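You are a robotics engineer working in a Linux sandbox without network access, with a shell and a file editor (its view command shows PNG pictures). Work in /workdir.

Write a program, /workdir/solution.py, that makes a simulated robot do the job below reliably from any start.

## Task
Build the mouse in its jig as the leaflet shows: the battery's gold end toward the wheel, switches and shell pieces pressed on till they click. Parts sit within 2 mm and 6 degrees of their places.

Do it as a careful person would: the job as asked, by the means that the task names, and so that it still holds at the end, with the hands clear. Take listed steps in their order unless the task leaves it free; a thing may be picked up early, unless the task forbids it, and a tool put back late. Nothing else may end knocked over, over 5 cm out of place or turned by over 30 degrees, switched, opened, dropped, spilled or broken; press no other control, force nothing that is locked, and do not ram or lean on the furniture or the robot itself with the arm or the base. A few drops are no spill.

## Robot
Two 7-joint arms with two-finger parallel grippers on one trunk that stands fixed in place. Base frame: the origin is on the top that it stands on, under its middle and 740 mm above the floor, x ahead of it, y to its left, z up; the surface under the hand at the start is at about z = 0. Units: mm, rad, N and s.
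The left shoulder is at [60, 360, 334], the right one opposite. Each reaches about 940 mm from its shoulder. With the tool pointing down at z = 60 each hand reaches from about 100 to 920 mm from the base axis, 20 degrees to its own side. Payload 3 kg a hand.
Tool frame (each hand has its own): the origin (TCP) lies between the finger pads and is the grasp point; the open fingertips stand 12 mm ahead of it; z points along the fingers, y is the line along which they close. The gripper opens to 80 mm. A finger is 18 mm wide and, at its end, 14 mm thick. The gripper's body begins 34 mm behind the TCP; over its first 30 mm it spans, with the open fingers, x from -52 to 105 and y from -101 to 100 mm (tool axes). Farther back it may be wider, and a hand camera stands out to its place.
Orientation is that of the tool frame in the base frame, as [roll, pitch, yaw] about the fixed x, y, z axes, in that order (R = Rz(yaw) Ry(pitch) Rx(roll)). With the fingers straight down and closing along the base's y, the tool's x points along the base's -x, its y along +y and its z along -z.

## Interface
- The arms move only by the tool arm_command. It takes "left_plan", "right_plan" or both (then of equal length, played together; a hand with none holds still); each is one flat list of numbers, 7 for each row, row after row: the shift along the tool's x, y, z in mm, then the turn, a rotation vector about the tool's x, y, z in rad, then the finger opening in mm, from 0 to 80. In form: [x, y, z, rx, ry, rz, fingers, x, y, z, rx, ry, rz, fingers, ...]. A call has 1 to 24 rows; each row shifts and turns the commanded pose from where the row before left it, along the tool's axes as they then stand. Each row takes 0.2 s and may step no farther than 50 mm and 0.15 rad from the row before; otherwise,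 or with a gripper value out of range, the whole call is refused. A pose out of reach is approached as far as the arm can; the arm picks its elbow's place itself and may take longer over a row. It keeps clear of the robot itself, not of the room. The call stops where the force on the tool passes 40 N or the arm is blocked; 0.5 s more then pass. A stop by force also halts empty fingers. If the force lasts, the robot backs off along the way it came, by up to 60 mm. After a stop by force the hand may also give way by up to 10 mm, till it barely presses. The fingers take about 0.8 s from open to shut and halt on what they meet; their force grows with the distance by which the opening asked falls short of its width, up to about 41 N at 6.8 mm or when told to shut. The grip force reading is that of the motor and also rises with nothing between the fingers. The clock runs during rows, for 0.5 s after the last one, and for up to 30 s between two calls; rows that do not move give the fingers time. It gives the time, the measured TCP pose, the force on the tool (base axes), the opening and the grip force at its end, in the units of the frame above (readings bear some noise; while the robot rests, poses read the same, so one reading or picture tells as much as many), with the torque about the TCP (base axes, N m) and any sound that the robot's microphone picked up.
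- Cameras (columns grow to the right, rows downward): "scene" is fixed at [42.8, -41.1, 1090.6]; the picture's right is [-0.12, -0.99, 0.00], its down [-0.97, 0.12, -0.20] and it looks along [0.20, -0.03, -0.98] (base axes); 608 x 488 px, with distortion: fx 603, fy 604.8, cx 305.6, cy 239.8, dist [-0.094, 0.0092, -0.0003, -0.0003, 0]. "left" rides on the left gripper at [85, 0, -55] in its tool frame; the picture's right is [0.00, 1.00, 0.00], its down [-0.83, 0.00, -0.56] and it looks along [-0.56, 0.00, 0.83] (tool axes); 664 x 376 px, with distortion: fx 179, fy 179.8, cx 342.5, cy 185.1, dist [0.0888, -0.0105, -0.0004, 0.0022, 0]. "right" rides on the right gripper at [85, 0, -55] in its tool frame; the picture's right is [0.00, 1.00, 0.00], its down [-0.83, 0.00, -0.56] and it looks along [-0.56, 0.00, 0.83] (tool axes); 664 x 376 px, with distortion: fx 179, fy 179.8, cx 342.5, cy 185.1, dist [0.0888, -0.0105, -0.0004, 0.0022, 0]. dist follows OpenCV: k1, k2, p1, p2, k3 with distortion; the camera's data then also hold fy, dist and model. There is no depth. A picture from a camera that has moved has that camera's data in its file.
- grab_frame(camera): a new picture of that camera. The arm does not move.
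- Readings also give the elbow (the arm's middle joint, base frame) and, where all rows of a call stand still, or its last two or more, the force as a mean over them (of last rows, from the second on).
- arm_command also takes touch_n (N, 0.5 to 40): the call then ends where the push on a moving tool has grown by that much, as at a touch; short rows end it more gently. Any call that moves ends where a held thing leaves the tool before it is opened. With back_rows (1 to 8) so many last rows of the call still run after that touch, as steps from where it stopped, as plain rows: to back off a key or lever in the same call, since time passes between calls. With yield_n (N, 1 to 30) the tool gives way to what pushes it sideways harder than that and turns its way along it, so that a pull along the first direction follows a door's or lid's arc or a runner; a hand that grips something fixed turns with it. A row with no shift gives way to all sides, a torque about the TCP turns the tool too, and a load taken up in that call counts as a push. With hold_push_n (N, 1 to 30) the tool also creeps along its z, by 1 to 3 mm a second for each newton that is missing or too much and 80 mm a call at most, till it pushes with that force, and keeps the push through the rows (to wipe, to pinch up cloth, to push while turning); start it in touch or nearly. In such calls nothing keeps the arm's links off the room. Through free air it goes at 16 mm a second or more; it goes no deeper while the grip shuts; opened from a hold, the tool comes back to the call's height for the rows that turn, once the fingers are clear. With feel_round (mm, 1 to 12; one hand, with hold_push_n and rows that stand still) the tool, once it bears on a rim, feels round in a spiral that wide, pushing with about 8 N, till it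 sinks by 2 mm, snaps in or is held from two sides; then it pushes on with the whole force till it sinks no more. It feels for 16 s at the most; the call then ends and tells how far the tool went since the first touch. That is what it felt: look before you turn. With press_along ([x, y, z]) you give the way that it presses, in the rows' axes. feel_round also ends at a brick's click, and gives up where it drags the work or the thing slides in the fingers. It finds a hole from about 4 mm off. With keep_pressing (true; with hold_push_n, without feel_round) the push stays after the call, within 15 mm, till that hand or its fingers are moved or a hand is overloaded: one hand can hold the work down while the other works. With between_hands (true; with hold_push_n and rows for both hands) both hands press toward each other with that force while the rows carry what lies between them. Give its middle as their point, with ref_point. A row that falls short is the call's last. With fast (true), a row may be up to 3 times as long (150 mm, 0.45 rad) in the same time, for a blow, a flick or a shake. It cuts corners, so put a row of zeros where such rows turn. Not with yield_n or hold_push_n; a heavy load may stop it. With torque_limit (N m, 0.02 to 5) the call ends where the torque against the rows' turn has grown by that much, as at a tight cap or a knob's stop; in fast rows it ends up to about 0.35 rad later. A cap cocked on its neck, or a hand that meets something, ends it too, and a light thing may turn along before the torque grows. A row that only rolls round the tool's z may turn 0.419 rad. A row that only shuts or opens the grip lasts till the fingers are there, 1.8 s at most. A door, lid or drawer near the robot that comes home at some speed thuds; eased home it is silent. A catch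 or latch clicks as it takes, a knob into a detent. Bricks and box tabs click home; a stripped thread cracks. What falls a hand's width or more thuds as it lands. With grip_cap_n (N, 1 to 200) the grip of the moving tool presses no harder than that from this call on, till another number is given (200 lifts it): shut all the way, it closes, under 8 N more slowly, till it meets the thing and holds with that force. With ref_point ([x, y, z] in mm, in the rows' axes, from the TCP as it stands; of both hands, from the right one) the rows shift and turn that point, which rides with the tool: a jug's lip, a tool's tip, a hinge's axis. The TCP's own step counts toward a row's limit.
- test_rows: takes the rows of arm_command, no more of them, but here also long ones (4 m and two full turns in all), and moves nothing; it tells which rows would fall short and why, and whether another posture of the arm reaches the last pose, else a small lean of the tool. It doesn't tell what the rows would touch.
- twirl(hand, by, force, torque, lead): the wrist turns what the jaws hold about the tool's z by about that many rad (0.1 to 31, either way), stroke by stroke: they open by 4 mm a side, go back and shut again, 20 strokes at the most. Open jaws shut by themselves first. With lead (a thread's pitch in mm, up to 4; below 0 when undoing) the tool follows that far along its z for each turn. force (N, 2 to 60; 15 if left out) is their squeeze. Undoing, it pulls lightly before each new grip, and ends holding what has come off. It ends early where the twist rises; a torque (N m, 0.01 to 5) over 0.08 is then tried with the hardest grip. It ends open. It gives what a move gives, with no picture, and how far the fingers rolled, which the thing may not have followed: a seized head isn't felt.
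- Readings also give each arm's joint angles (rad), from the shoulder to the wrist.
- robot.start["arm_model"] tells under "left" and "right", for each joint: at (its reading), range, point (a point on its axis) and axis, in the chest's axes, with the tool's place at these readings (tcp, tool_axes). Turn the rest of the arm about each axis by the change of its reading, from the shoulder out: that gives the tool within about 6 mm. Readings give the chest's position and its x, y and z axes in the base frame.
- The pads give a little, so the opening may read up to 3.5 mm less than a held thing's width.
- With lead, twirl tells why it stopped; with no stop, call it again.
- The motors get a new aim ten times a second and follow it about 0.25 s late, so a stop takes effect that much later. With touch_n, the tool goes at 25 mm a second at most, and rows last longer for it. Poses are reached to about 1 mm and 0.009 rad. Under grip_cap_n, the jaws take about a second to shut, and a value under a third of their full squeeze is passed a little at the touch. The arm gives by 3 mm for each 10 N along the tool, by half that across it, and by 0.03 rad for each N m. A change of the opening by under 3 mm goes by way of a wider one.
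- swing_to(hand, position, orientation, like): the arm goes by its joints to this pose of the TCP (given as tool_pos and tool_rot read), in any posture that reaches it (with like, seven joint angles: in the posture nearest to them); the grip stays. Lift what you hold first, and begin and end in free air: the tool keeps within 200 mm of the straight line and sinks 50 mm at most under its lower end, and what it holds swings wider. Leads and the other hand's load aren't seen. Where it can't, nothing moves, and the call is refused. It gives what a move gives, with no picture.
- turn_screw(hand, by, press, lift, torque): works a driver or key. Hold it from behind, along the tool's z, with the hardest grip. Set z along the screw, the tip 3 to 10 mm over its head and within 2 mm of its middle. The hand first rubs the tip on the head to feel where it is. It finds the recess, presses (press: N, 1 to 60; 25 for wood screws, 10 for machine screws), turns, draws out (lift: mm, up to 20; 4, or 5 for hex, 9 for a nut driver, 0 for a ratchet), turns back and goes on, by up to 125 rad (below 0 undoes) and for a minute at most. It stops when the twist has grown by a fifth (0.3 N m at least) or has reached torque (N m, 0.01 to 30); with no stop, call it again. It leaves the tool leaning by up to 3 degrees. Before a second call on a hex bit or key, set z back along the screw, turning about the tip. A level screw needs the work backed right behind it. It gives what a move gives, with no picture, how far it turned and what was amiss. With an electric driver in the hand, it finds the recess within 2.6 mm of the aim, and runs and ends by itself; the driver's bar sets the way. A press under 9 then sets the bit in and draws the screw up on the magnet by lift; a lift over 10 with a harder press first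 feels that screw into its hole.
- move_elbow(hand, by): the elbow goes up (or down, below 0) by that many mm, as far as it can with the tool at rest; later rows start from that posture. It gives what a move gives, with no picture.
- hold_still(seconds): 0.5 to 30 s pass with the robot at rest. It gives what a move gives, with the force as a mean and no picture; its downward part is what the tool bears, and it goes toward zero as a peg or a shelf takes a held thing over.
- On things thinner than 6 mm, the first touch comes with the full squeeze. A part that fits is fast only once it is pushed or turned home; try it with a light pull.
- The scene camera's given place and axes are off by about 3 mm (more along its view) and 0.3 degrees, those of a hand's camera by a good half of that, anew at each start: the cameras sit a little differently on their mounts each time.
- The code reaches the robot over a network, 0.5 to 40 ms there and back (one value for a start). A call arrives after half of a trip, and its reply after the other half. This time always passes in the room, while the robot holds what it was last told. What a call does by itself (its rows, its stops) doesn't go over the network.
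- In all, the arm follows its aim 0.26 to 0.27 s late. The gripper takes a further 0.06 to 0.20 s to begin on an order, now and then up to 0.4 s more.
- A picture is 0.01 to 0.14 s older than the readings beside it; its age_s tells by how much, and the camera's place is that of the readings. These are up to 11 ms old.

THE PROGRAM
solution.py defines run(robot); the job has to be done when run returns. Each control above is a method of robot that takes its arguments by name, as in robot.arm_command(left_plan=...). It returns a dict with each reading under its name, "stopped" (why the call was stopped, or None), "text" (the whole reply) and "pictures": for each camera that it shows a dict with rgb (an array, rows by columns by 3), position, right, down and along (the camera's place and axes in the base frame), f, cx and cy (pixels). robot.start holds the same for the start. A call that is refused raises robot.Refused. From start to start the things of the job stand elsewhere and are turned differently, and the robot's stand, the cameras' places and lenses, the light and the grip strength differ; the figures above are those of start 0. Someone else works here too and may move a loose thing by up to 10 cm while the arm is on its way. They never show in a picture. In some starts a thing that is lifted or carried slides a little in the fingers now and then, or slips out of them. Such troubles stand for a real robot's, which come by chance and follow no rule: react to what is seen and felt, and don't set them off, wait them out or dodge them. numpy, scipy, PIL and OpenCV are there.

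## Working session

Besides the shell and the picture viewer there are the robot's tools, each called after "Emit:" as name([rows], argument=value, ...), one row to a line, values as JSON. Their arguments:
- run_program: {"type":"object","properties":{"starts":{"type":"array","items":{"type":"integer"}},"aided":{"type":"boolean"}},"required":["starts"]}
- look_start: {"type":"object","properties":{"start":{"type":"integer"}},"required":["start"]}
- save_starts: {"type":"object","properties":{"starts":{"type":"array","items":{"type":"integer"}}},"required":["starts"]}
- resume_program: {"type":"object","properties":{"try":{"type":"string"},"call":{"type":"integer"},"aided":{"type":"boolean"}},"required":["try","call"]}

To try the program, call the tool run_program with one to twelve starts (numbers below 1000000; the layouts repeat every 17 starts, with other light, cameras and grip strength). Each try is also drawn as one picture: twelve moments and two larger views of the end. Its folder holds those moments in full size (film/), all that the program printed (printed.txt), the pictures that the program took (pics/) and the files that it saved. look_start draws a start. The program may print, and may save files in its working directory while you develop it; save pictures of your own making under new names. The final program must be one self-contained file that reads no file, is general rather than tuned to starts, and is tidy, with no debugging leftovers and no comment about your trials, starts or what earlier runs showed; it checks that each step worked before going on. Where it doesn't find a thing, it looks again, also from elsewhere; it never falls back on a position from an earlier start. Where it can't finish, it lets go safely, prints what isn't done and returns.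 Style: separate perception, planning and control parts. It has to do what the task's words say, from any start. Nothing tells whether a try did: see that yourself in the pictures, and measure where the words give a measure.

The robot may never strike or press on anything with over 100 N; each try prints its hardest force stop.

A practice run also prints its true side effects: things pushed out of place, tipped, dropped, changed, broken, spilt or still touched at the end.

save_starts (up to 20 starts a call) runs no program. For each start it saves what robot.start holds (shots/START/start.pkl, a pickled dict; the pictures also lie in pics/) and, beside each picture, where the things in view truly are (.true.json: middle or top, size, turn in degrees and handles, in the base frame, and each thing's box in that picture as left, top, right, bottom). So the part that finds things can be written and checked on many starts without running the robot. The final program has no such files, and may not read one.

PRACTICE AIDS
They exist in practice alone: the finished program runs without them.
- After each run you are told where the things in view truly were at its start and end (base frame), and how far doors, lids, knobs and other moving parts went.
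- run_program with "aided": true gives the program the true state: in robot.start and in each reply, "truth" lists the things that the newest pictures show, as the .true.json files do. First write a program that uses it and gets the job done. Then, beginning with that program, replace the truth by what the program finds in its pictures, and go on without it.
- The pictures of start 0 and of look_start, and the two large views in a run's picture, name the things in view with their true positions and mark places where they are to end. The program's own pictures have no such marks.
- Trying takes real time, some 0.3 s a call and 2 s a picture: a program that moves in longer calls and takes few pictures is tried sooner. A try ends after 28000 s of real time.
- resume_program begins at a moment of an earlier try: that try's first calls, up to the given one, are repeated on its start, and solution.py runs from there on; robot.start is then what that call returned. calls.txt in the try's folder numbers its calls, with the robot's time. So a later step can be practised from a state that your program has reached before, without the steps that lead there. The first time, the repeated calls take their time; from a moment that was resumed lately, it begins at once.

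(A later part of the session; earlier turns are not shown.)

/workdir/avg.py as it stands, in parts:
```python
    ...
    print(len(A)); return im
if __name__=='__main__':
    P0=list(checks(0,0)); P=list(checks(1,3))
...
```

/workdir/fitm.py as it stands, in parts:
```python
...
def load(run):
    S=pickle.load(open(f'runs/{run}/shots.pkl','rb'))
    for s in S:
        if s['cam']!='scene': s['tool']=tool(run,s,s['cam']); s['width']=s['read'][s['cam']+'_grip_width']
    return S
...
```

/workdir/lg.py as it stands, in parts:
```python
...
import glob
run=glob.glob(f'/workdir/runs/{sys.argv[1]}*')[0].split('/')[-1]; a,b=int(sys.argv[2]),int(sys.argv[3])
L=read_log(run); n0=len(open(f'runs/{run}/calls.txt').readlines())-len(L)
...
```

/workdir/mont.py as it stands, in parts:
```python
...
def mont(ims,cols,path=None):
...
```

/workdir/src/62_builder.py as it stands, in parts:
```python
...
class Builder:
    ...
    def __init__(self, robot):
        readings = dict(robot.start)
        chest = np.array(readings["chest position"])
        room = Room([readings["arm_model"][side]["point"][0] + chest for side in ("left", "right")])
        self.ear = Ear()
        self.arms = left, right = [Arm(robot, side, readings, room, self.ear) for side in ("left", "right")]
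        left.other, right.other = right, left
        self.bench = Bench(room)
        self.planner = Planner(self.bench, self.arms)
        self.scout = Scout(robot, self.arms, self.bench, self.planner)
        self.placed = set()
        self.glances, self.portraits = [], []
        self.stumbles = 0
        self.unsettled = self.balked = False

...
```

View /workdir/runs/049_start193/film.png

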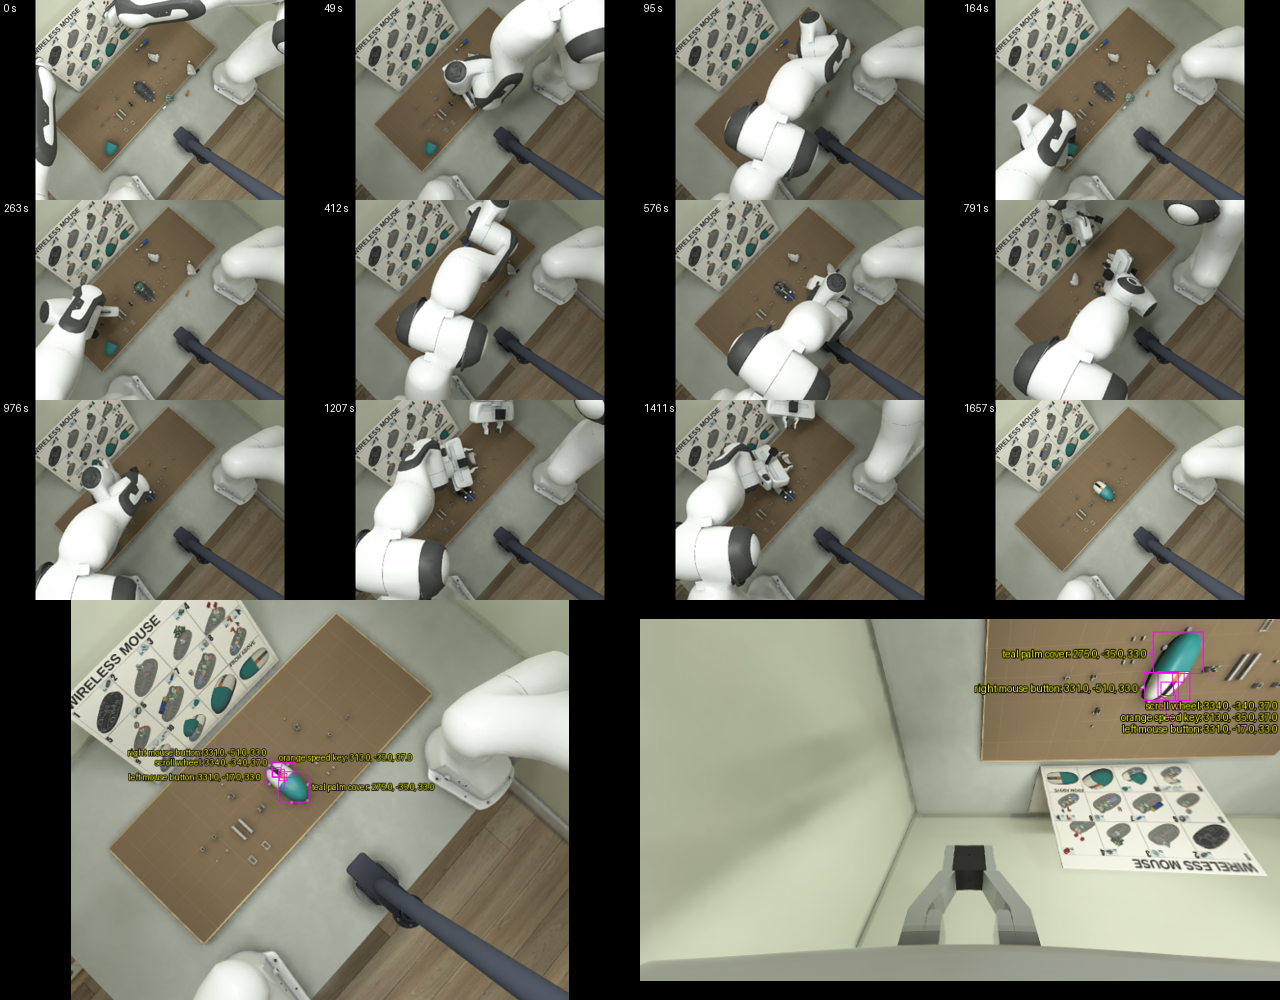

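```bash
cd /workdir && ls runs/049_start193/pics | tail -4; cat runs/049_start193/pics/$(ls runs/049_start193/pics | grep json | tail -1); cat mont.py; cat > vm.py <<'E'
"""vm.py RUNPAT: rectified top views of the mouse from the program's own pictures"""
import sys,glob,json,numpy as np,cv2
from mont import mont
BASES={1:(300,15),2:(300,-85),3:(300,-85),4:(250,-85),5:(300,-35),6:(300,-35),7:(300,-35),8:(300,-35),9:(300,-35),10:(250,-35)}
for f in glob.glob('shots/*/pics/*scene*.true.json'):
    s=int(f.split('/')[1]); d=json.load(open(f)); d=d if isinstance(d,list) else d.get('things',d)
    for t in d:
        if 'wheel' in t['name']: c=t.get('centre') or t.get('middle'); BASES.setdefault(s%17,(c[0]-5,c[1]-85))
def tops(d):
    s=int(d.split('start')[-1]); b=np.array([*BASES[s%17],28.]); out=[]
    for f in sorted(glob.glob(d+'/pics/*.json'),key=lambda f:int(f.split('/')[-1].split('_')[0])):
        if 'scene' in f or 'true' in f: continue
        j=json.load(open(f)); v=np.array(j['position'])-b
        if np.linalg.norm(v)<125 and v[2]/np.linalg.norm(v)>.93 and -v@j['along']/np.linalg.norm(v)>.6: out.append((f,j))
    return s,b,out
def rect(f,j,b,k=3.2):
    u,v=np.meshgrid(np.arange(-38,38,1/k),np.arange(-62,64,1/k)); P=np.stack([b[0]-v,b[1]-u,0*u+b[2]],-1)
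    R=np.array([j['right'],j['down'],j['along']]); q=(P-j['position'])@R.T
    K=np.array([[j['f'],0,j['cx']],[0,j.get('fy',j['f']),j['cy']],[0,0,1]])
    p=cv2.projectPoints(q.reshape(-1,3),np.zeros(3),np.zeros(3),K,np.array(j['dist']))[0].reshape(*u.shape,2).astype(np.float32)
    im=cv2.remap(cv2.imread(f[:-4]+'png'),p[...,0],p[...,1],cv2.INTER_CUBIC)
    return (255*(im/255)**.7).astype(np.uint8)
if __name__=='__main__':
    T=[]; idx=eval(sys.argv[2]); ds=sorted(glob.glob(f'runs/{sys.argv[1]}*'))
    for i in idx:
      for d in ds:
        s,b,o=tops(d)
        f,j=o[i]; im=rect(f,j,b); cv2.putText(im,f'{s} {f.split("/")[-1][:3]}',(2,14),0,.5,(0,255,255)); T.append(im)
    mont(T,5 if len(ds)>1 else 6,'v/a.jpg')
E
python vm.py 049_start190 "range(-12,0)"
```

```text
987_left.json
987_left.png
994_left.json
994_left.png
{"position": [350.4, -20.4, 137.6], "right": [0.8499, -0.5064, 0.1454], "down": [-0.1279, 0.0694, 0.9893], "along": [-0.5111, -0.8595, -0.0058], "f": 179.0, "cx": 342.5, "cy": 185.1, "fy": 179.8, "dist": [0.0888, -0.0105, -0.0004, 0.0022, 0], "model": "radial", "age_s": 0.021}import cv2,sys,numpy as np
def mont(ims,cols,path=None):
    h=max(i.shape[0] for i in ims); w=max(i.shape[1] for i in ims)
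    rows=(len(ims)+cols-1)//cols
    o=np.zeros((rows*h,cols*w,3),np.uint8)
    for k,i in enumerate(ims):
        o[k//cols*h:k//cols*h+i.shape[0],k%cols*w:k%cols*w+i.shape[1]]=i
    if path: cv2.imwrite(path,o)
    return o
```

View /workdir/v/a.jpg

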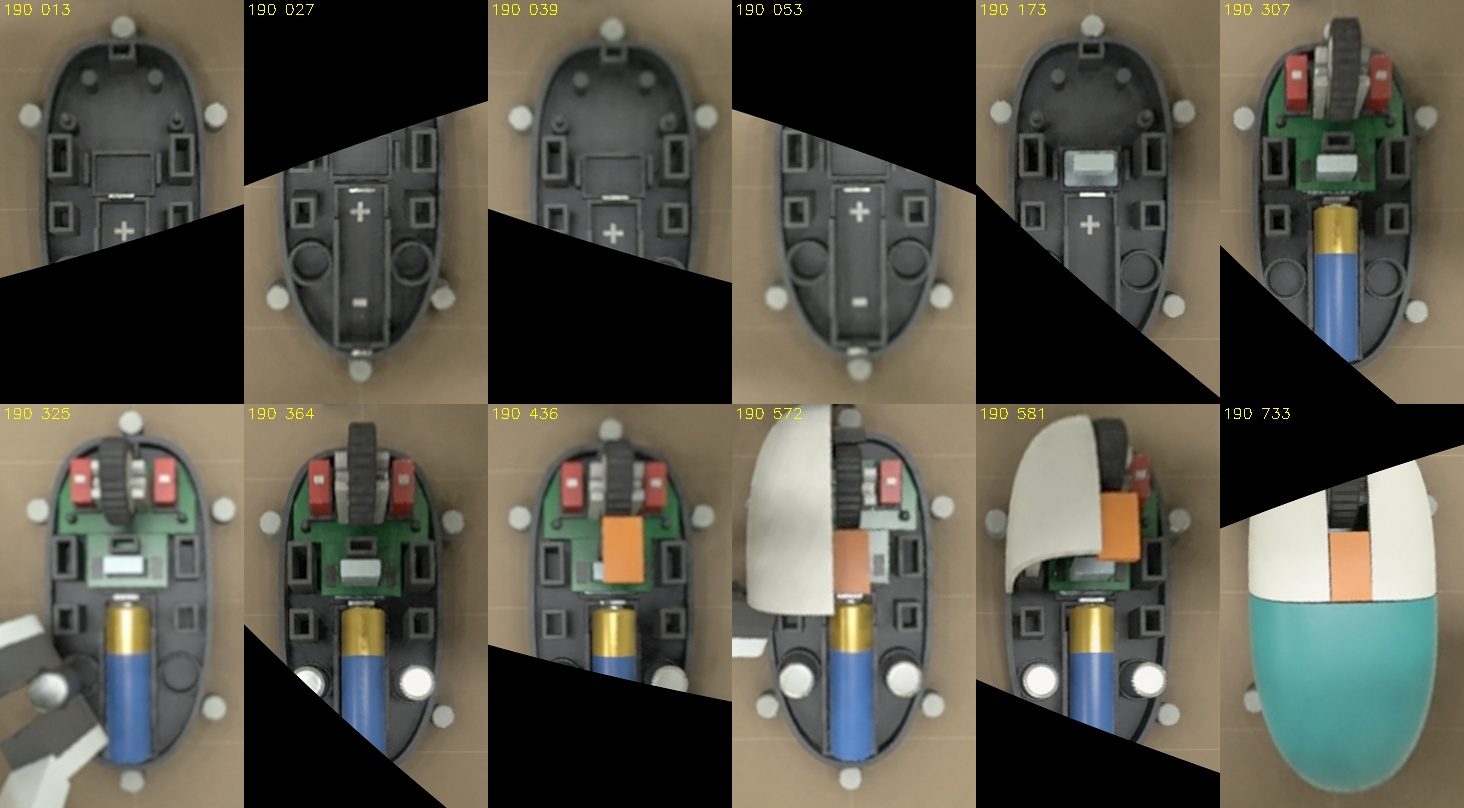

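```bash
cd /workdir && cat > vm2.py <<'E'
from vm import *
def views(d):
    s=int(d.split('start')[-1]); b=np.array([*BASES[s%17],28.]); out=[]
    for f in sorted(glob.glob(d+'/pics/*.json'),key=lambda f:int(f.split('/')[-1].split('_')[0])):
        if 'scene' in f or 'true' in f: continue
        j=json.load(open(f)); v=np.array(j['position'])-b
        if np.linalg.norm(v)<190 and v[2]/np.linalg.norm(v)>.8 and -v@j['along']/np.linalg.norm(v)>.6: out.append((f,j))
    return s,b,out
A=[];B=[]
for d in sorted(glob.glob(f'runs/{sys.argv[1]}*')):
    s,b,o=views(d); a=c=None
    for f,j in o[::-1]:
        im=rect(f,j,b,2.6); h=cv2.cvtColor(im,cv2.COLOR_BGR2HSV).astype(int)
        blue=((abs(h[...,0]-110)<10)&(h[...,1]>70)).sum()/2.6**2
        cv2.putText(im,f'{s} {f.split("/")[-1].split("_")[0]}',(2,14),0,.5,(0,255,255))
        if c is None: c=im
        if blue>300: a=im; break
    A.append(a if a is not None else c*0); B.append(c)
n=(len(A)+1)//2
mont([x for p in zip(A,B) for x in p],8,'v/a.jpg')
E
python vm2.py 049
```

```text
(no output)
```

View /workdir/v/a.jpg

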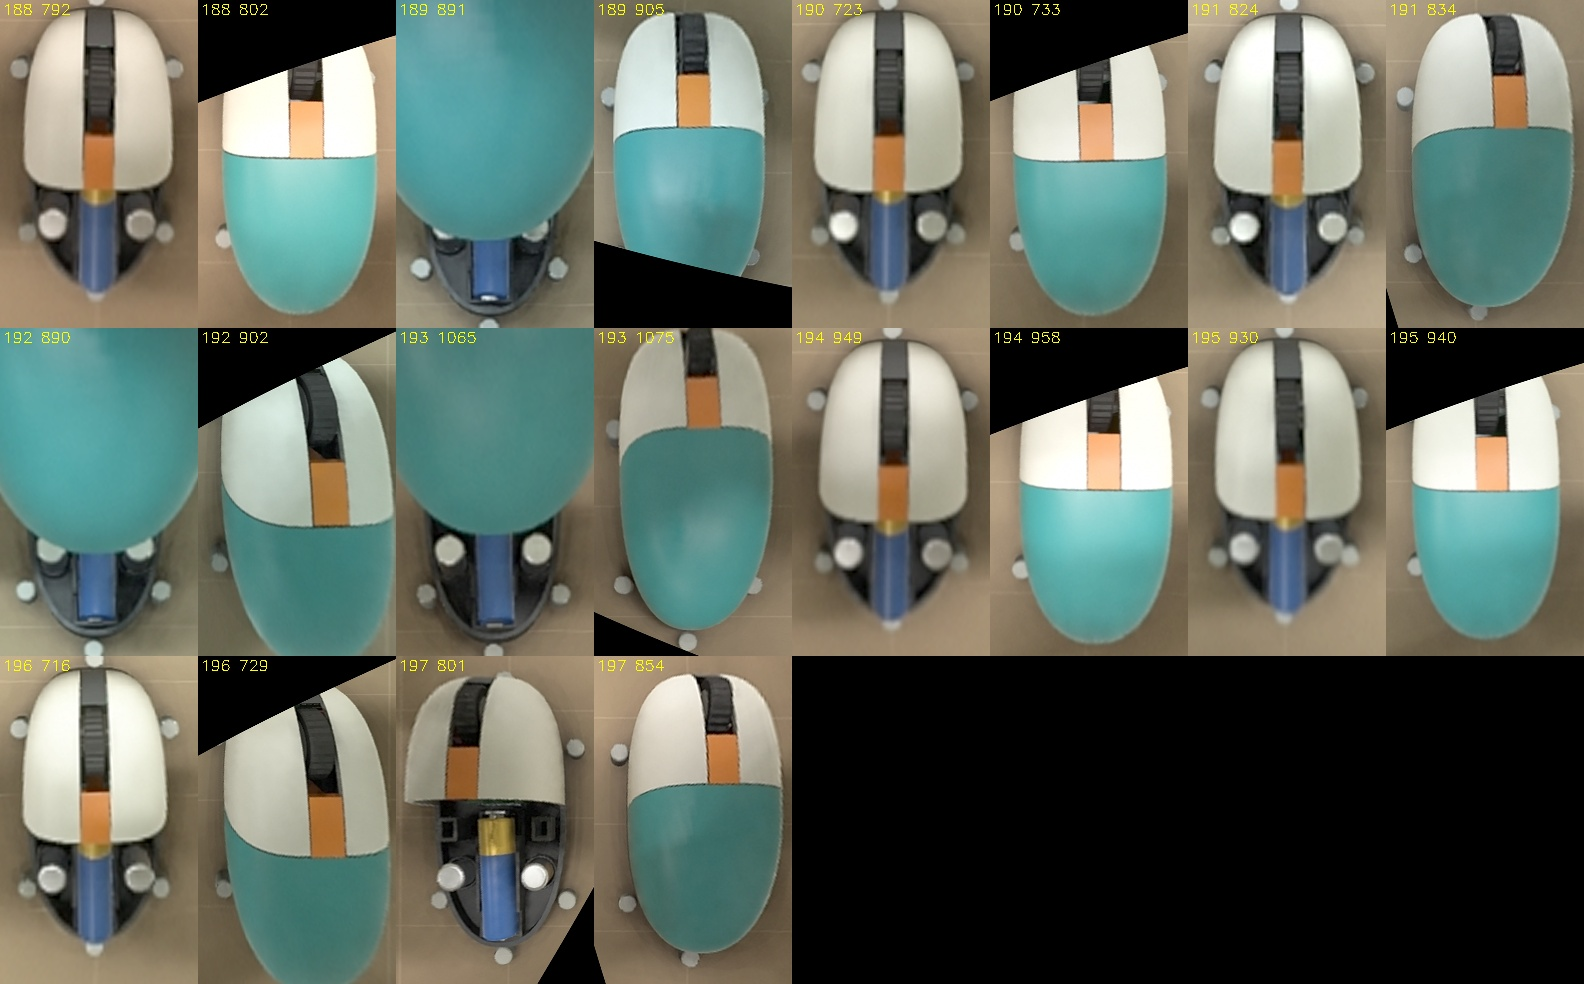

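```bash
cd /workdir && cat src/10_mesh.py src/17_hand.py src/20_view.py src/22_calib.py; sed -n 1,150p src/15_parts.py | grep -nE '^(def|class|#|    """|[A-Z_]+ =)'
```

```text
def loft(rings, colour, hollow=False):
    """A solid through a series of closed outlines: (vertices, triangles, colour)."""
    rings = np.array(rings, float)
    count, size = rings.shape[:2]
    index = np.arange(count * size).reshape(count, size)
    lower, upper = (index, np.roll(index, -1, 0)) if hollow else (index[:-1], index[1:])
    quads = [np.stack([lower, np.roll(lower, -1, 1), np.roll(upper, -1, 1), upper], -1).reshape(-1, 4)]
    if not hollow:
        i = np.arange(size // 2 - 1)
        cap = np.stack([i, i + 1, size - 2 - i, size - 1 - i], -1)
        quads += [cap[:, ::-1], cap + index[-1, 0]]
    quads, vertices = np.concatenate(quads), rings.reshape(-1, 3)
    triangles = np.r_[quads[:, :3], quads[:, [0, 2, 3]]]
    if np.linalg.det(vertices[triangles]).sum() < 0:
        triangles = triangles[:, ::-1]
    return vertices, triangles, colour


def rectangle(x, y, width, length):
    return np.array([(-1, -1), (1, -1), (1, 1), (-1, 1)]) * (width / 2, length / 2) + (x, y)


def circle(x, y, radius, sides=20):
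    angles = np.arange(sides) * 2 * np.pi / sides
    return np.c_[x + radius * np.cos(angles), y + radius * np.sin(angles)]


def prism(outline, low, high, colour, axis=2):
    return loft([np.insert(np.array(outline, float), axis, level, 1) for level in (low, high)], colour)


def tube(outer, inner, low, high, colour):
    walls = (outer, low), (outer, high), (inner, high), (inner, low)
    return loft([np.insert(outline, 2, level, 1) for outline, level in walls], colour, hollow=True)


def socket(x, y, width, length, wall, low, high, colour):
    return tube(rectangle(x, y, width + 2 * wall, length + 2 * wall), rectangle(x, y, width, length), low, high, colour)


class Shape:
    """A rigid thing made of solids, with what is needed to draw it and to keep clear of it."""

    def __init__(self, solids):
        starts = np.cumsum([0] + [len(vertices) for vertices, _, _ in solids])
        self.vertices = np.concatenate([vertices for vertices, _, _ in solids])
        self.triangles = np.concatenate([solid[1] + start for solid, start in zip(solids, starts)])
        self.colours = np.concatenate([np.full(len(triangles), colour) for _, triangles, colour in solids])
        a, b, c = self.vertices[self.triangles.T]
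        self.areas = np.linalg.norm(np.cross(b - a, c - a), axis=1) / 2
        self.normals = unit(np.cross(b - a, c - a))
        self.levels = (self.normals * a).sum(1)
        self.centre = (self.vertices.min(0) + self.vertices.max(0)) / 2
        self.radius = np.linalg.norm(self.vertices - self.centre, axis=1).max()

    def edges(self):
        """The ends of each edge, the two triangles that meet there, and whether it is sharp."""
        ends = np.sort(self.triangles[:, [[0, 1], [1, 2], [2, 0]]].reshape(-1, 2), 1)
        order = np.lexsort(ends.T)
        faces = (order // 3).reshape(-1, 2)
        bend = (self.normals[faces[:, 0]] * self.normals[faces[:, 1]]).sum(1)
        bent = bend < 1 - 1e-7
        return ends[order[::2]][bent], faces[bent], bend[bent] < 0.8

    def skin(self):
        """Points all over the surface, about a millimetre apart."""
        points = []
        for corners in self.vertices[self.triangles]:
            steps = int(np.linalg.norm(corners - np.roll(corners, 1, 0), axis=1).max()) + 1
            i, j = np.tril_indices(steps + 1)
            points.append(np.c_[steps - i, i - j, j] @ corners / steps)
        points = np.concatenate([self.vertices] + points)
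        return points[np.unique(np.round(points), axis=0, return_index=True)[1]]

    def rests(self):
        """The directions that point up when the thing lies still on a table."""
        corners = self.vertices[self.triangles]
        volumes = np.linalg.det(corners)
        faces = ConvexHull(self.vertices - volumes @ corners.sum(1) / (4 * volumes.sum())).equations
        ups = -faces[np.argsort(-faces[:, 3].round(3), kind="stable"), :3]
        return [up for i, up in enumerate(ups) if (ups[:i] @ up < 0.93).all()]
TIP = 12.0
CAMERA_MOUNT = pose(tool_axes((-0.5608, 0, 0.828), -X), (85, 0, -55))
FINGER_BOXES = np.array([((-9, 0, -6), (9, 14, TIP)), ((-10, 8, -14), (10, 20, -6)),
                         ((-10.5, 11, -37), (10.5, 26, -14))])
BODY_BOXES = np.array([((-22, -103, -70), (22, 103, -35)), ((-32, -103, -104), (32, 103, -70)),
                       ((-52, -22, -78), (-20, 22, -37)), ((-20, -90, -158), (20, 90, -100)),
                       ((-45, -20, -230), (45, 20, -100)), ((-36, -40, -230), (36, 40, -100)),
                       ((20, -14, -90), (100, 14, -66)), ((73, -17, -75), (100, 17, -47)),
                       ((85, -17, -88), (114, 17, -56))], float)
CAMERA_BOXES = 3


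def hand_boxes(opening):
    fingers = FINGER_BOXES + Y * opening / 2
    return np.sort(np.concatenate([fingers, fingers * (1, -1, 1), BODY_BOXES]), 1)


def hand_shape(opening):
    return Shape([block(*(low + high)[:2] / 2, *(high - low)[:2], low[2], high[2], GREY)
                  for low, high in hand_boxes(opening)[:-CAMERA_BOXES]])


def box_marks(boxes, spacing):
    """Points over the faces of the boxes, at most this far apart."""
    marks = []
    for low, high in boxes:
        counts = np.ceil((high - low) / spacing).astype(int) + 1
        points = np.array(list(itertools.product(*map(np.linspace, low, high, counts))))
        marks.append(points[box_distance(points, low, high) > -1e-6])
    marks = np.concatenate(marks)
    return marks[np.all([box_distance(marks, *box) > -1 for box in boxes], 0)]


FINGER_MARKS = box_marks(hand_boxes(0.01)[:2 * len(FINGER_BOXES):len(FINGER_BOXES)], (18, 14, 2))
BODY_MARKS = box_marks(BODY_BOXES, (300, 70, 300))
BODY_SKIN = box_marks(BODY_BOXES, 10)
# =============================================================================
# PERCEPTION: cameras, drawing shapes, and fitting them to pictures
# =============================================================================

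def stated_pose(data):
    axes = np.column_stack([data["right"], data["down"], data["along"]])
    return pose(Rotation.from_matrix(axes).as_matrix(), data["position"])


COLOUR_AXES = np.float32([(0.33, 0.34, 0.33), (1, -1, 0), (0.5, 0.5, -1)])
BOARD_TINT = np.float32([0.165, 0.265])
TABLE_SHINE = 0.5
# Each colour's tint, and the least and most brightness that it has beside the work board's.
PALETTE = {DARK: (0, -0.035, -9, 0.15), GREY: (0.01, 0.01, -1, 1), STEEL: (0.02, 0, -1, 9),
           GREEN: (-0.52, 0.07, -9, 0.6), RED: (0.8, 0.45, -9, 9), ORANGE: (0.5, 0.85, -9, 9),
           TEAL: (-0.65, -0.36, -9, 9), BLUE: (-0.34, -0.67, -9, 9), GOLD: (0.225, 0.85, -9, 9),
           CREAM: (0.015, 0.015, -0.6, 9), CLEAR: (-0.07, -0.1, -0.35, 9), BROWN: (*BOARD_TINT, -0.6, 0.6)}


def tones(rgb):
    """Brightness, red against green and yellow against blue, all as logarithms."""
    return np.log(np.maximum(rgb, 0) + 12) @ COLOUR_AXES.T


def ramp(values, zero, one):
    return np.clip((values - zero) / (one - zero), 0, 1)


def resemblance(tone, colour):
    """How well (0 to 1) tones suit a colour, in light, shade or gloss."""
    tint, (darkest, brightest) = np.float32(PALETTE[colour][:2]), PALETTE[colour][2:]
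    depth = np.linalg.norm(tint)
    share = np.clip(tone[..., 1:] @ tint / depth ** 2, 0.5 if depth > 0.3 else 1, 1.6)
    spread = 0.05 + 0.13 * share * depth
    hue = ramp(np.linalg.norm(tone[..., 1:] - share[..., None] * tint, axis=-1), 2.5 * spread, spread)
    light = ramp(tone[..., 0], darkest - 0.3, darkest) * ramp(tone[..., 0], brightest + 0.3, brightest)
    return (hue * light).astype(np.float32)


class Picture:
    """A camera's picture with the camera's pose (x right, y down, z along its view)."""

    def __init__(self, data, at):
        self.pose = at
        self.rgb = np.asarray(data["rgb"], np.float32)
        self.focal = np.array([data["f"], data.get("fy", data["f"])])
        self.middle = np.array([data["cx"], data["cy"]])
        self.distortion = data.get("dist", np.zeros(5))
        self.hands = data.get("hands", {})
        self.open = np.ones(self.rgb.shape[:2], np.float32)

    def cast(self):
        """The brightness of the work board and the tint of the grey table in this picture."""
        tone = tones(cv2.resize(self.rgb, None, fx=0.2, fy=0.2, interpolation=cv2.INTER_AREA)).reshape(-1, 3)
        tints = lattice(0.02, 0.25, 0.35, 0)[:, :2] + (0, 0.07)
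        grey, brown = (cKDTree(tone[:, 1:]).query_ball_point(tints + tint, 0.045, return_length=True)
                       for tint in (0, BOARD_TINT))
        guesses = np.r_[tone - (0, *BOARD_TINT), tone - (TABLE_SHINE, 0, 0)]
        trust, cast = np.repeat([1, 0.05], len(tone)), np.r_[4.7, tints[(grey * (brown + 20)).argmax()]]
        for spread in (0.06, 0.05, 0.04, 0.03):
            weights = trust * np.exp(-np.square((guesses - cast) / (0.6, spread, spread)).sum(1)) + 1e-9
            cast = weights @ guesses / weights.sum()
        return np.float32(cast)

    def project(self, points):
        local = apply(inverse(self.pose), points)
        x, y = np.moveaxis(local[..., :2] / np.maximum(local[..., 2:], 1), -1, 0)
        k1, k2, p1, p2, k3 = self.distortion
        r2 = np.minimum(x * x + y * y, 5)
        gain = 1 + r2 * (k1 + r2 * (k2 + r2 * k3))
        skew = 2 * np.clip(p1 * y + p2 * x, -0.1, 0.1)
        return np.stack([x * (gain + skew) + p2 * r2, y * (gain + skew) + p1 * r2], -1) * self.focal + self.middle

    def sample(self, grid):
        """The colours seen toward a grid of points, and where they are seen at all."""
        pixels = np.clip(self.project(grid), -9, 9999).astype(np.float32)
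        return (cv2.remap(self.rgb, pixels, None, cv2.INTER_CUBIC, borderMode=cv2.BORDER_REPLICATE),
                cv2.remap(self.open, pixels, None, cv2.INTER_LINEAR) > 0.99)


def spread_out(counts):
    """For runs of the given lengths: each element's run, and its place in that run."""
    run = np.repeat(np.arange(len(counts)), counts)
    return run, np.arange(len(run)) - (np.cumsum(counts) - counts)[run]


def lookup(image, pixels):
    pixels = np.asarray(pixels, np.float32)
    flat = pixels.reshape(len(pixels), -1, 2)
    values = cv2.remap(image, flat, None, cv2.INTER_LINEAR) if len(flat) else np.zeros(0)
    return values.reshape(pixels.shape[:-1] + image.shape[2:])


@dataclass
class Outline:
    """Points on the visible edges of a shape, in the shape's frame and in a view."""
    points: np.ndarray
    pixels: np.ndarray
    across: np.ndarray
    lengths: np.ndarray
    outer: np.ndarray
    crease: np.ndarray
    ends: np.ndarray
    shares: np.ndarray
    faces: np.ndarray


class Lens:
    """An ideal camera that looks from `position` straight at `target`."""

    def __init__(self, position, target, radius, scale, right=X):
        along = unit(target - position)
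        self.pose = pose(tool_axes(along, np.cross(along, right)), position)
        self.scale, self.size = scale, int(2 * radius * scale) + 1
        self.focal = scale * np.linalg.norm(target - position)
        self.middle = (self.size - 1) / 2
        self.cover = np.zeros(self.size ** 2, np.int64)

    def pixels(self, local):
        return local[..., :2] / np.maximum(local[..., 2:], 1) * self.focal + self.middle

    def project(self, points):
        return self.pixels(apply(inverse(self.pose), points))

    def depths(self, shape, at):
        """For each pixel, the nearness of the shape (high bits) and the number of its triangle plus one."""
        relative = inverse(self.pose) @ at
        local, normals = apply(relative, shape.vertices), shape.normals @ relative[:3, :3].T
        levels = shape.levels + normals @ relative[:3, 3]
        front = np.flatnonzero((levels < -1e-3) & (local[shape.triangles, 2].min(1) > 5))
        corners = self.pixels(local)[shape.triangles[front]]
        corners = np.take_along_axis(corners, np.argsort(corners[..., 1], 1)[..., None], 1)
        top, bottom = np.clip(np.ceil(corners[:, ::2, 1]), 0, self.size).astype(int).T
        run, row = spread_out(bottom - top)
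        row += top[run]
        a, b, c = corners[run].transpose(1, 2, 0)

        def crossing(p, q):
            return p[0] + (q[0] - p[0]) * (row - p[1]) / np.maximum(q[1] - p[1], 1e-9)

        sides = np.sort([crossing(a, c), np.where(row < b[1], crossing(a, b), crossing(b, c))], 0)
        left, right = np.clip(np.ceil(sides), 0, self.size).astype(int)
        face = front[run]
        slope = normals[face] / levels[face, None] * (1e9 / self.focal)
        first = slope[:, 0] * (left - self.middle) + slope[:, 1] * (row - self.middle) + slope[:, 2] * self.focal
        span, column = spread_out(right - left)
        nearness = (first[span] + slope[span, 0] * column).astype(np.int64)
        result = np.zeros(self.size ** 2, np.int64)
        np.maximum.at(result, (row * self.size + left)[span] + column, nearness << 16 | face[span] + 1)
        return result

    def hide_behind(self, shape, at):
        self.cover = np.maximum(self.cover, self.depths(shape, at) >> 16 << 16)

    def draw(self, shape, at):
        """The number of the shape's triangle seen in each pixel, or -1."""
        return ((np.maximum(self.cover, self.depths(shape, at)) & 0xFFFF) - 1).reshape(self.size, self.size)

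    def outline(self, shape, at, spacing=0.7):
        faces = self.draw(shape, at)
        relative = inverse(self.pose) @ at
        ends, pairs, sharp = shape.edges
        facing = (shape.normals @ inverse(relative)[:3, 3] > shape.levels)[pairs].sum(1)
        shown = (facing == 1) | (sharp & (facing == 2))
        ends, slack = ends[shown], np.where(sharp[shown], 0.35, 1.3)
        tips = self.pixels(apply(relative, shape.vertices))[ends]
        along = tips[:, 1] - tips[:, 0]
        lengths = np.minimum(np.linalg.norm(along, axis=1) / self.scale, 150)
        counts = np.ceil(lengths / spacing).astype(int)
        edge, place = spread_out(counts)
        shares = ((place + 0.5) / counts[edge])[:, None]
        points = shape.vertices[ends[edge, 0]] * (1 - shares) + shape.vertices[ends[edge, 1]] * shares
        pixels = self.pixels(apply(relative, points))
        across = unit(along[edge, ::-1] * (1, -1))
        beside = np.clip(np.round(pixels + np.array([-1.1, 1.1])[:, None, None] * across), 0, self.size - 1)
        seen = faces[beside[..., 1].astype(int), beside[..., 0].astype(int)]
        touching = (seen >= 0) & (np.abs((shape.normals[seen] * points).sum(-1) - shape.levels[seen]) < slack[edge])
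        crease = touching.all(0) & (shape.colours[seen[0]] == shape.colours[seen[1]])
        flat = crease & ((shape.normals[seen[0]] * shape.normals[seen[1]]).sum(1) > 0.85)
        keep = touching.any(0) & ~flat & (np.abs(pixels - self.middle).max(1) < self.middle - 2)
        across[seen[0] < 0] *= -1
        steps = lengths / np.maximum(counts, 1)
        columns = points, pixels, across, steps[edge], (seen < 0).any(0), crease, ends[edge], shares
        return Outline(*(column[keep] for column in columns), faces)


def edge_measures(gx, gy, cosine, sine):
    """The strength (0 to 1) of an edge across a direction, and how truly it lies across that."""
    normal = np.sqrt(np.square(gx * cosine + gy * sine) @ np.ones(3, np.float32))
    askew = np.square(gx * sine - gy * cosine) @ np.ones(3, np.float32)
    return normal / (normal + 0.04), normal ** 2 / (normal ** 2 + 4 * askew + 1e-9)


class View(Lens):
    """The part of a picture round one point, free of distortion, with its colour gradients.

    `glow` is how much of the work board's tint things may take on from the light that it throws back.
    """

    def __init__(self, picture, target, radius, frame=np.eye(4), glow=0.0):
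        camera = inverse(frame) @ picture.pose
        depth = max(apply(inverse(camera), target)[2], 20)
        self.sharpness = picture.focal[0] / depth
        super().__init__(camera[:3, 3], target, radius, np.clip(1.5 * self.sharpness, 2.0, 5.0), camera[:3, 0])
        steps = (np.arange(self.size) - self.middle) / self.scale
        grid = np.dstack([*np.meshgrid(steps, steps), np.full((self.size, self.size), self.focal / self.scale)])
        self.rgb, seen = picture.sample(apply(frame @ self.pose, grid))
        self.seen = cv2.erode(seen.astype(np.float32), np.ones((5, 5)))
        grain = self.scale / self.sharpness
        channels = cv2.GaussianBlur(self.rgb @ COLOUR_AXES.T, (0, 0), 0.5 * grain)
        light = cv2.GaussianBlur(channels[..., 0], (0, 0), 5 * grain) + 25
        gain = (self.seen * grain / light)[..., None]
        self.gradient = [cv2.Scharr(channels, -1, *order, scale=1 / 32) * gain for order in ((1, 0), (0, 1))]
        self.inset = 1.2 * grain
        self.tone = tones(cv2.GaussianBlur(self.rgb, (0, 0), 0.5 * grain)) - picture.cast
        self.tints, self.resemblances = [np.float32([0, *share * BOARD_TINT]) for share in {0, glow / 2, glow}], {}

    def resemblance(self, colour):
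        if colour not in self.resemblances:
            self.resemblances[colour] = np.max([resemblance(self.tone - tint, colour) for tint in self.tints], 0)
        return self.resemblances[colour]

    def blind(self):
        """Where the middle of the view is hidden or outside the picture."""
        return (self.seen < 0.5) | ((self.cover >> 16).reshape(self.seen.shape) > 1e9 * self.scale / self.focal)

    def likeness(self, kind):
        return np.maximum(np.max([self.resemblance(c) for c in np.unique(kind.shape.colours)], 0), kind.mirrors)

    def edge_strength(self, outline, offsets):
        """How strong an edge (0 to 1) runs parallel to the outline at these offsets (mm) across it."""
        across = outline.across[:, None].astype(np.float32)
        pixels = outline.pixels[:, None] + across * (offsets[:, None] * self.scale)
        return edge_measures(*(lookup(g, pixels) for g in self.gradient), across[..., :1], across[..., 1:])

    def match(self, outline, reach):
        """For each outline point: how far off (mm) the likeliest edge within reach lies, and its weight."""
        reach = max(reach, 1.3 / self.sharpness)
        count = int(np.ceil(reach * self.scale * 1.5))
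        offsets = np.linspace(-reach, reach, 2 * count + 1)
        strength, parallel = self.edge_strength(outline, offsets)
        before, middle, after = strength[:, :-2], strength[:, 1:-1], strength[:, 2:]
        merit = (middle >= before) * (middle > after) * middle ** 2 * parallel[:, 1:-1]
        best = np.arange(len(merit)), (merit * np.exp(-1.2 * (offsets[1:-1] / reach) ** 2)).argmax(1)
        nudge = (after[best] - before[best]) / np.maximum(2 * (2 * middle[best] - before[best] - after[best]), 1e-6)
        weights = merit[best] * outline.lengths * np.where(outline.crease, 0.5, 1)
        return offsets[1:-1][best[1]] + np.clip(nudge, -0.5, 0.5) * reach / count, weights
def small_motion(six):
    return pose(turn(six[3:]), six[:3])


def flat_grid(centre, half_width, half_length, scale):
    xs, ys = (np.arange(-int(half * scale), int(half * scale) + 1) / scale for half in (half_width, half_length))
    return np.dstack([*np.meshgrid(xs, ys), np.zeros((len(ys), len(xs)))]) + centre


def find_pin(picture, guess, reach=8, scale=5):
    """The middle of the pale top of a jig pin near `guess`, or None."""
    grid = flat_grid(guess, reach + PIN_RADIUS + 2, reach + PIN_RADIUS + 2, scale)
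    rgb, seen = picture.sample(grid)
    rim = np.linalg.norm(flat_grid(0, PIN_RADIUS + 1.6, PIN_RADIUS + 1.6, scale), axis=2) - PIN_RADIUS
    kernel = -rim * np.exp(-(rim / 0.6) ** 2)
    kernel /= np.where(kernel > 0, kernel[kernel > 0].sum(), -kernel[kernel < 0].sum())
    paleness = cv2.GaussianBlur(rgb @ np.float32([-0.6, 0.3, 1.3]), (0, 0), 1.2)
    response = cv2.matchTemplate(paleness, kernel.astype(np.float32), cv2.TM_CCORR)
    column, row = np.add(cv2.minMaxLoc(response[1:-1, 1:-1])[3], 1)
    size = len(kernel)
    if response[row, column] < 12 or not seen[row:row + size, column:column + size].all():
        return None
    lines = response[row, column - 1:column + 2], response[row - 1:row + 2, column]
    nudge = [np.clip((c - a) / (2 * (2 * b - a - c) + 1e-9), -0.5, 0.5) / scale for a, b, c in lines]
    return grid[row + size // 2, column + size // 2] + (*nudge, 0)


class HandCamera:
    """Where a hand's camera truly sits, and how its stated place errs."""

    def __init__(self):
        self.error = np.eye(4)
        self.bias = np.zeros(6)

    @property
    def mount(self):
        return CAMERA_MOUNT @ self.error

    def unbiased(self, data):
        """The place of the camera's mount, from both its stated place and the reading of the tool's pose."""
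        stated = stated_pose(data)
        return halfway(pose(turn(-self.bias[3:]) @ stated[:3, :3], stated[:3, 3] - self.bias[:3]),
                       data["tool"] @ CAMERA_MOUNT)

    def picture(self, data):
        picture, side = Picture(data, self.unbiased(data) @ self.error), data["side"]
        picture.hands[side] = picture.hands[side][0], picture.pose @ inverse(self.mount)
        return picture

    def calibrate(self, shots, jig):
        """Learns the errors from pictures of the jig's pins; gives the jig's pose and how many sightings agree."""
        self.bias = np.mean([np.r_[difference(stated_pose(data), data["tool"] @ CAMERA_MOUNT)] for data in shots], 0)
        state, sightings = np.zeros(12), []
        stiffness = np.repeat([0.02, 10, 0.01, 3, 1000, 1], [3, 3, 2, 1, 2, 1])

        def misses(values):
            error, pins = small_motion(values[:6]), apply(jig @ small_motion(values[6:]), PINS)
            return np.array([100 * (unit(apply(inverse(camera @ error), pins[i])) - ray)
                             for camera, i, ray in sightings])

        for reach in (9, 3):
            self.error, sightings = small_motion(state[:6]), []
            for data in shots:
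                picture = self.picture(data)
                for i, guess in enumerate(apply(jig @ small_motion(state[6:]), PINS)):
                    pin = find_pin(picture, guess, reach) if np.linalg.norm(guess - picture.pose[:3, 3]) < 230 else None
                    if pin is not None:
                        sightings.append((self.unbiased(data), i, unit(apply(inverse(picture.pose), pin))))
            if len(sightings) < 8:
                return jig, 0
            for scale in (1.5, 0.15):
                state = least_squares(lambda values: np.r_[misses(values).ravel(), values * stiffness], state,
                                      loss="cauchy", f_scale=scale, x_scale="jac").x
        self.error = small_motion(state[:6])
        return jig @ small_motion(state[6:]), int((np.linalg.norm(misses(state), axis=1) < 0.35).sum())
1:# =============================================================================
2:# MODELS: the parts, the work board and the hand
3:# (mouse frame: origin on the board under the base's middle, y toward the nose, z up)
4:# =============================================================================
7:RIM = 8.0
8:FLOOR = 2.6
9:DECK = 9.0
10:PLATE = 1.7
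11:SOCKET_TOP = 13.9
14:def block(x, y, width, length, low, high, colour):
18:def squircle(angles, power):
24:def shell(start, size, powers, slope, squareness, cut=None):
25:    """Rings round a piece of the mouse's dome, from y = start to its tip; with `cut`, only beyond that x."""
38:def shell_post(x, y, length, top, colour):
44:def wheel_forks(x, y, low, colour):
54:PIN_RADIUS = 3.9
55:PINS = np.insert([(0, 60.8), (0, -60.8), (31.6, 31.05), (-31.6, 31.05), (28.05, -36.3), (-28.05, -36.3)], 2, 5.4, 1)
58:def base_shape():
79:def board_shape():
91:def button_shape(side):
96:def cover_shape():
101:def nose_shape():
109:def spins(axis, count):
114:class Hold:
115:    """A point between the pads, the span between them, a cost, and how far from straight above the fingers may come.
118:    """
127:class Kind:
128:    """A kind of part. Its clarity is the share of its edges that usually shows in a picture."""
145:def button_kind(name, side):
```

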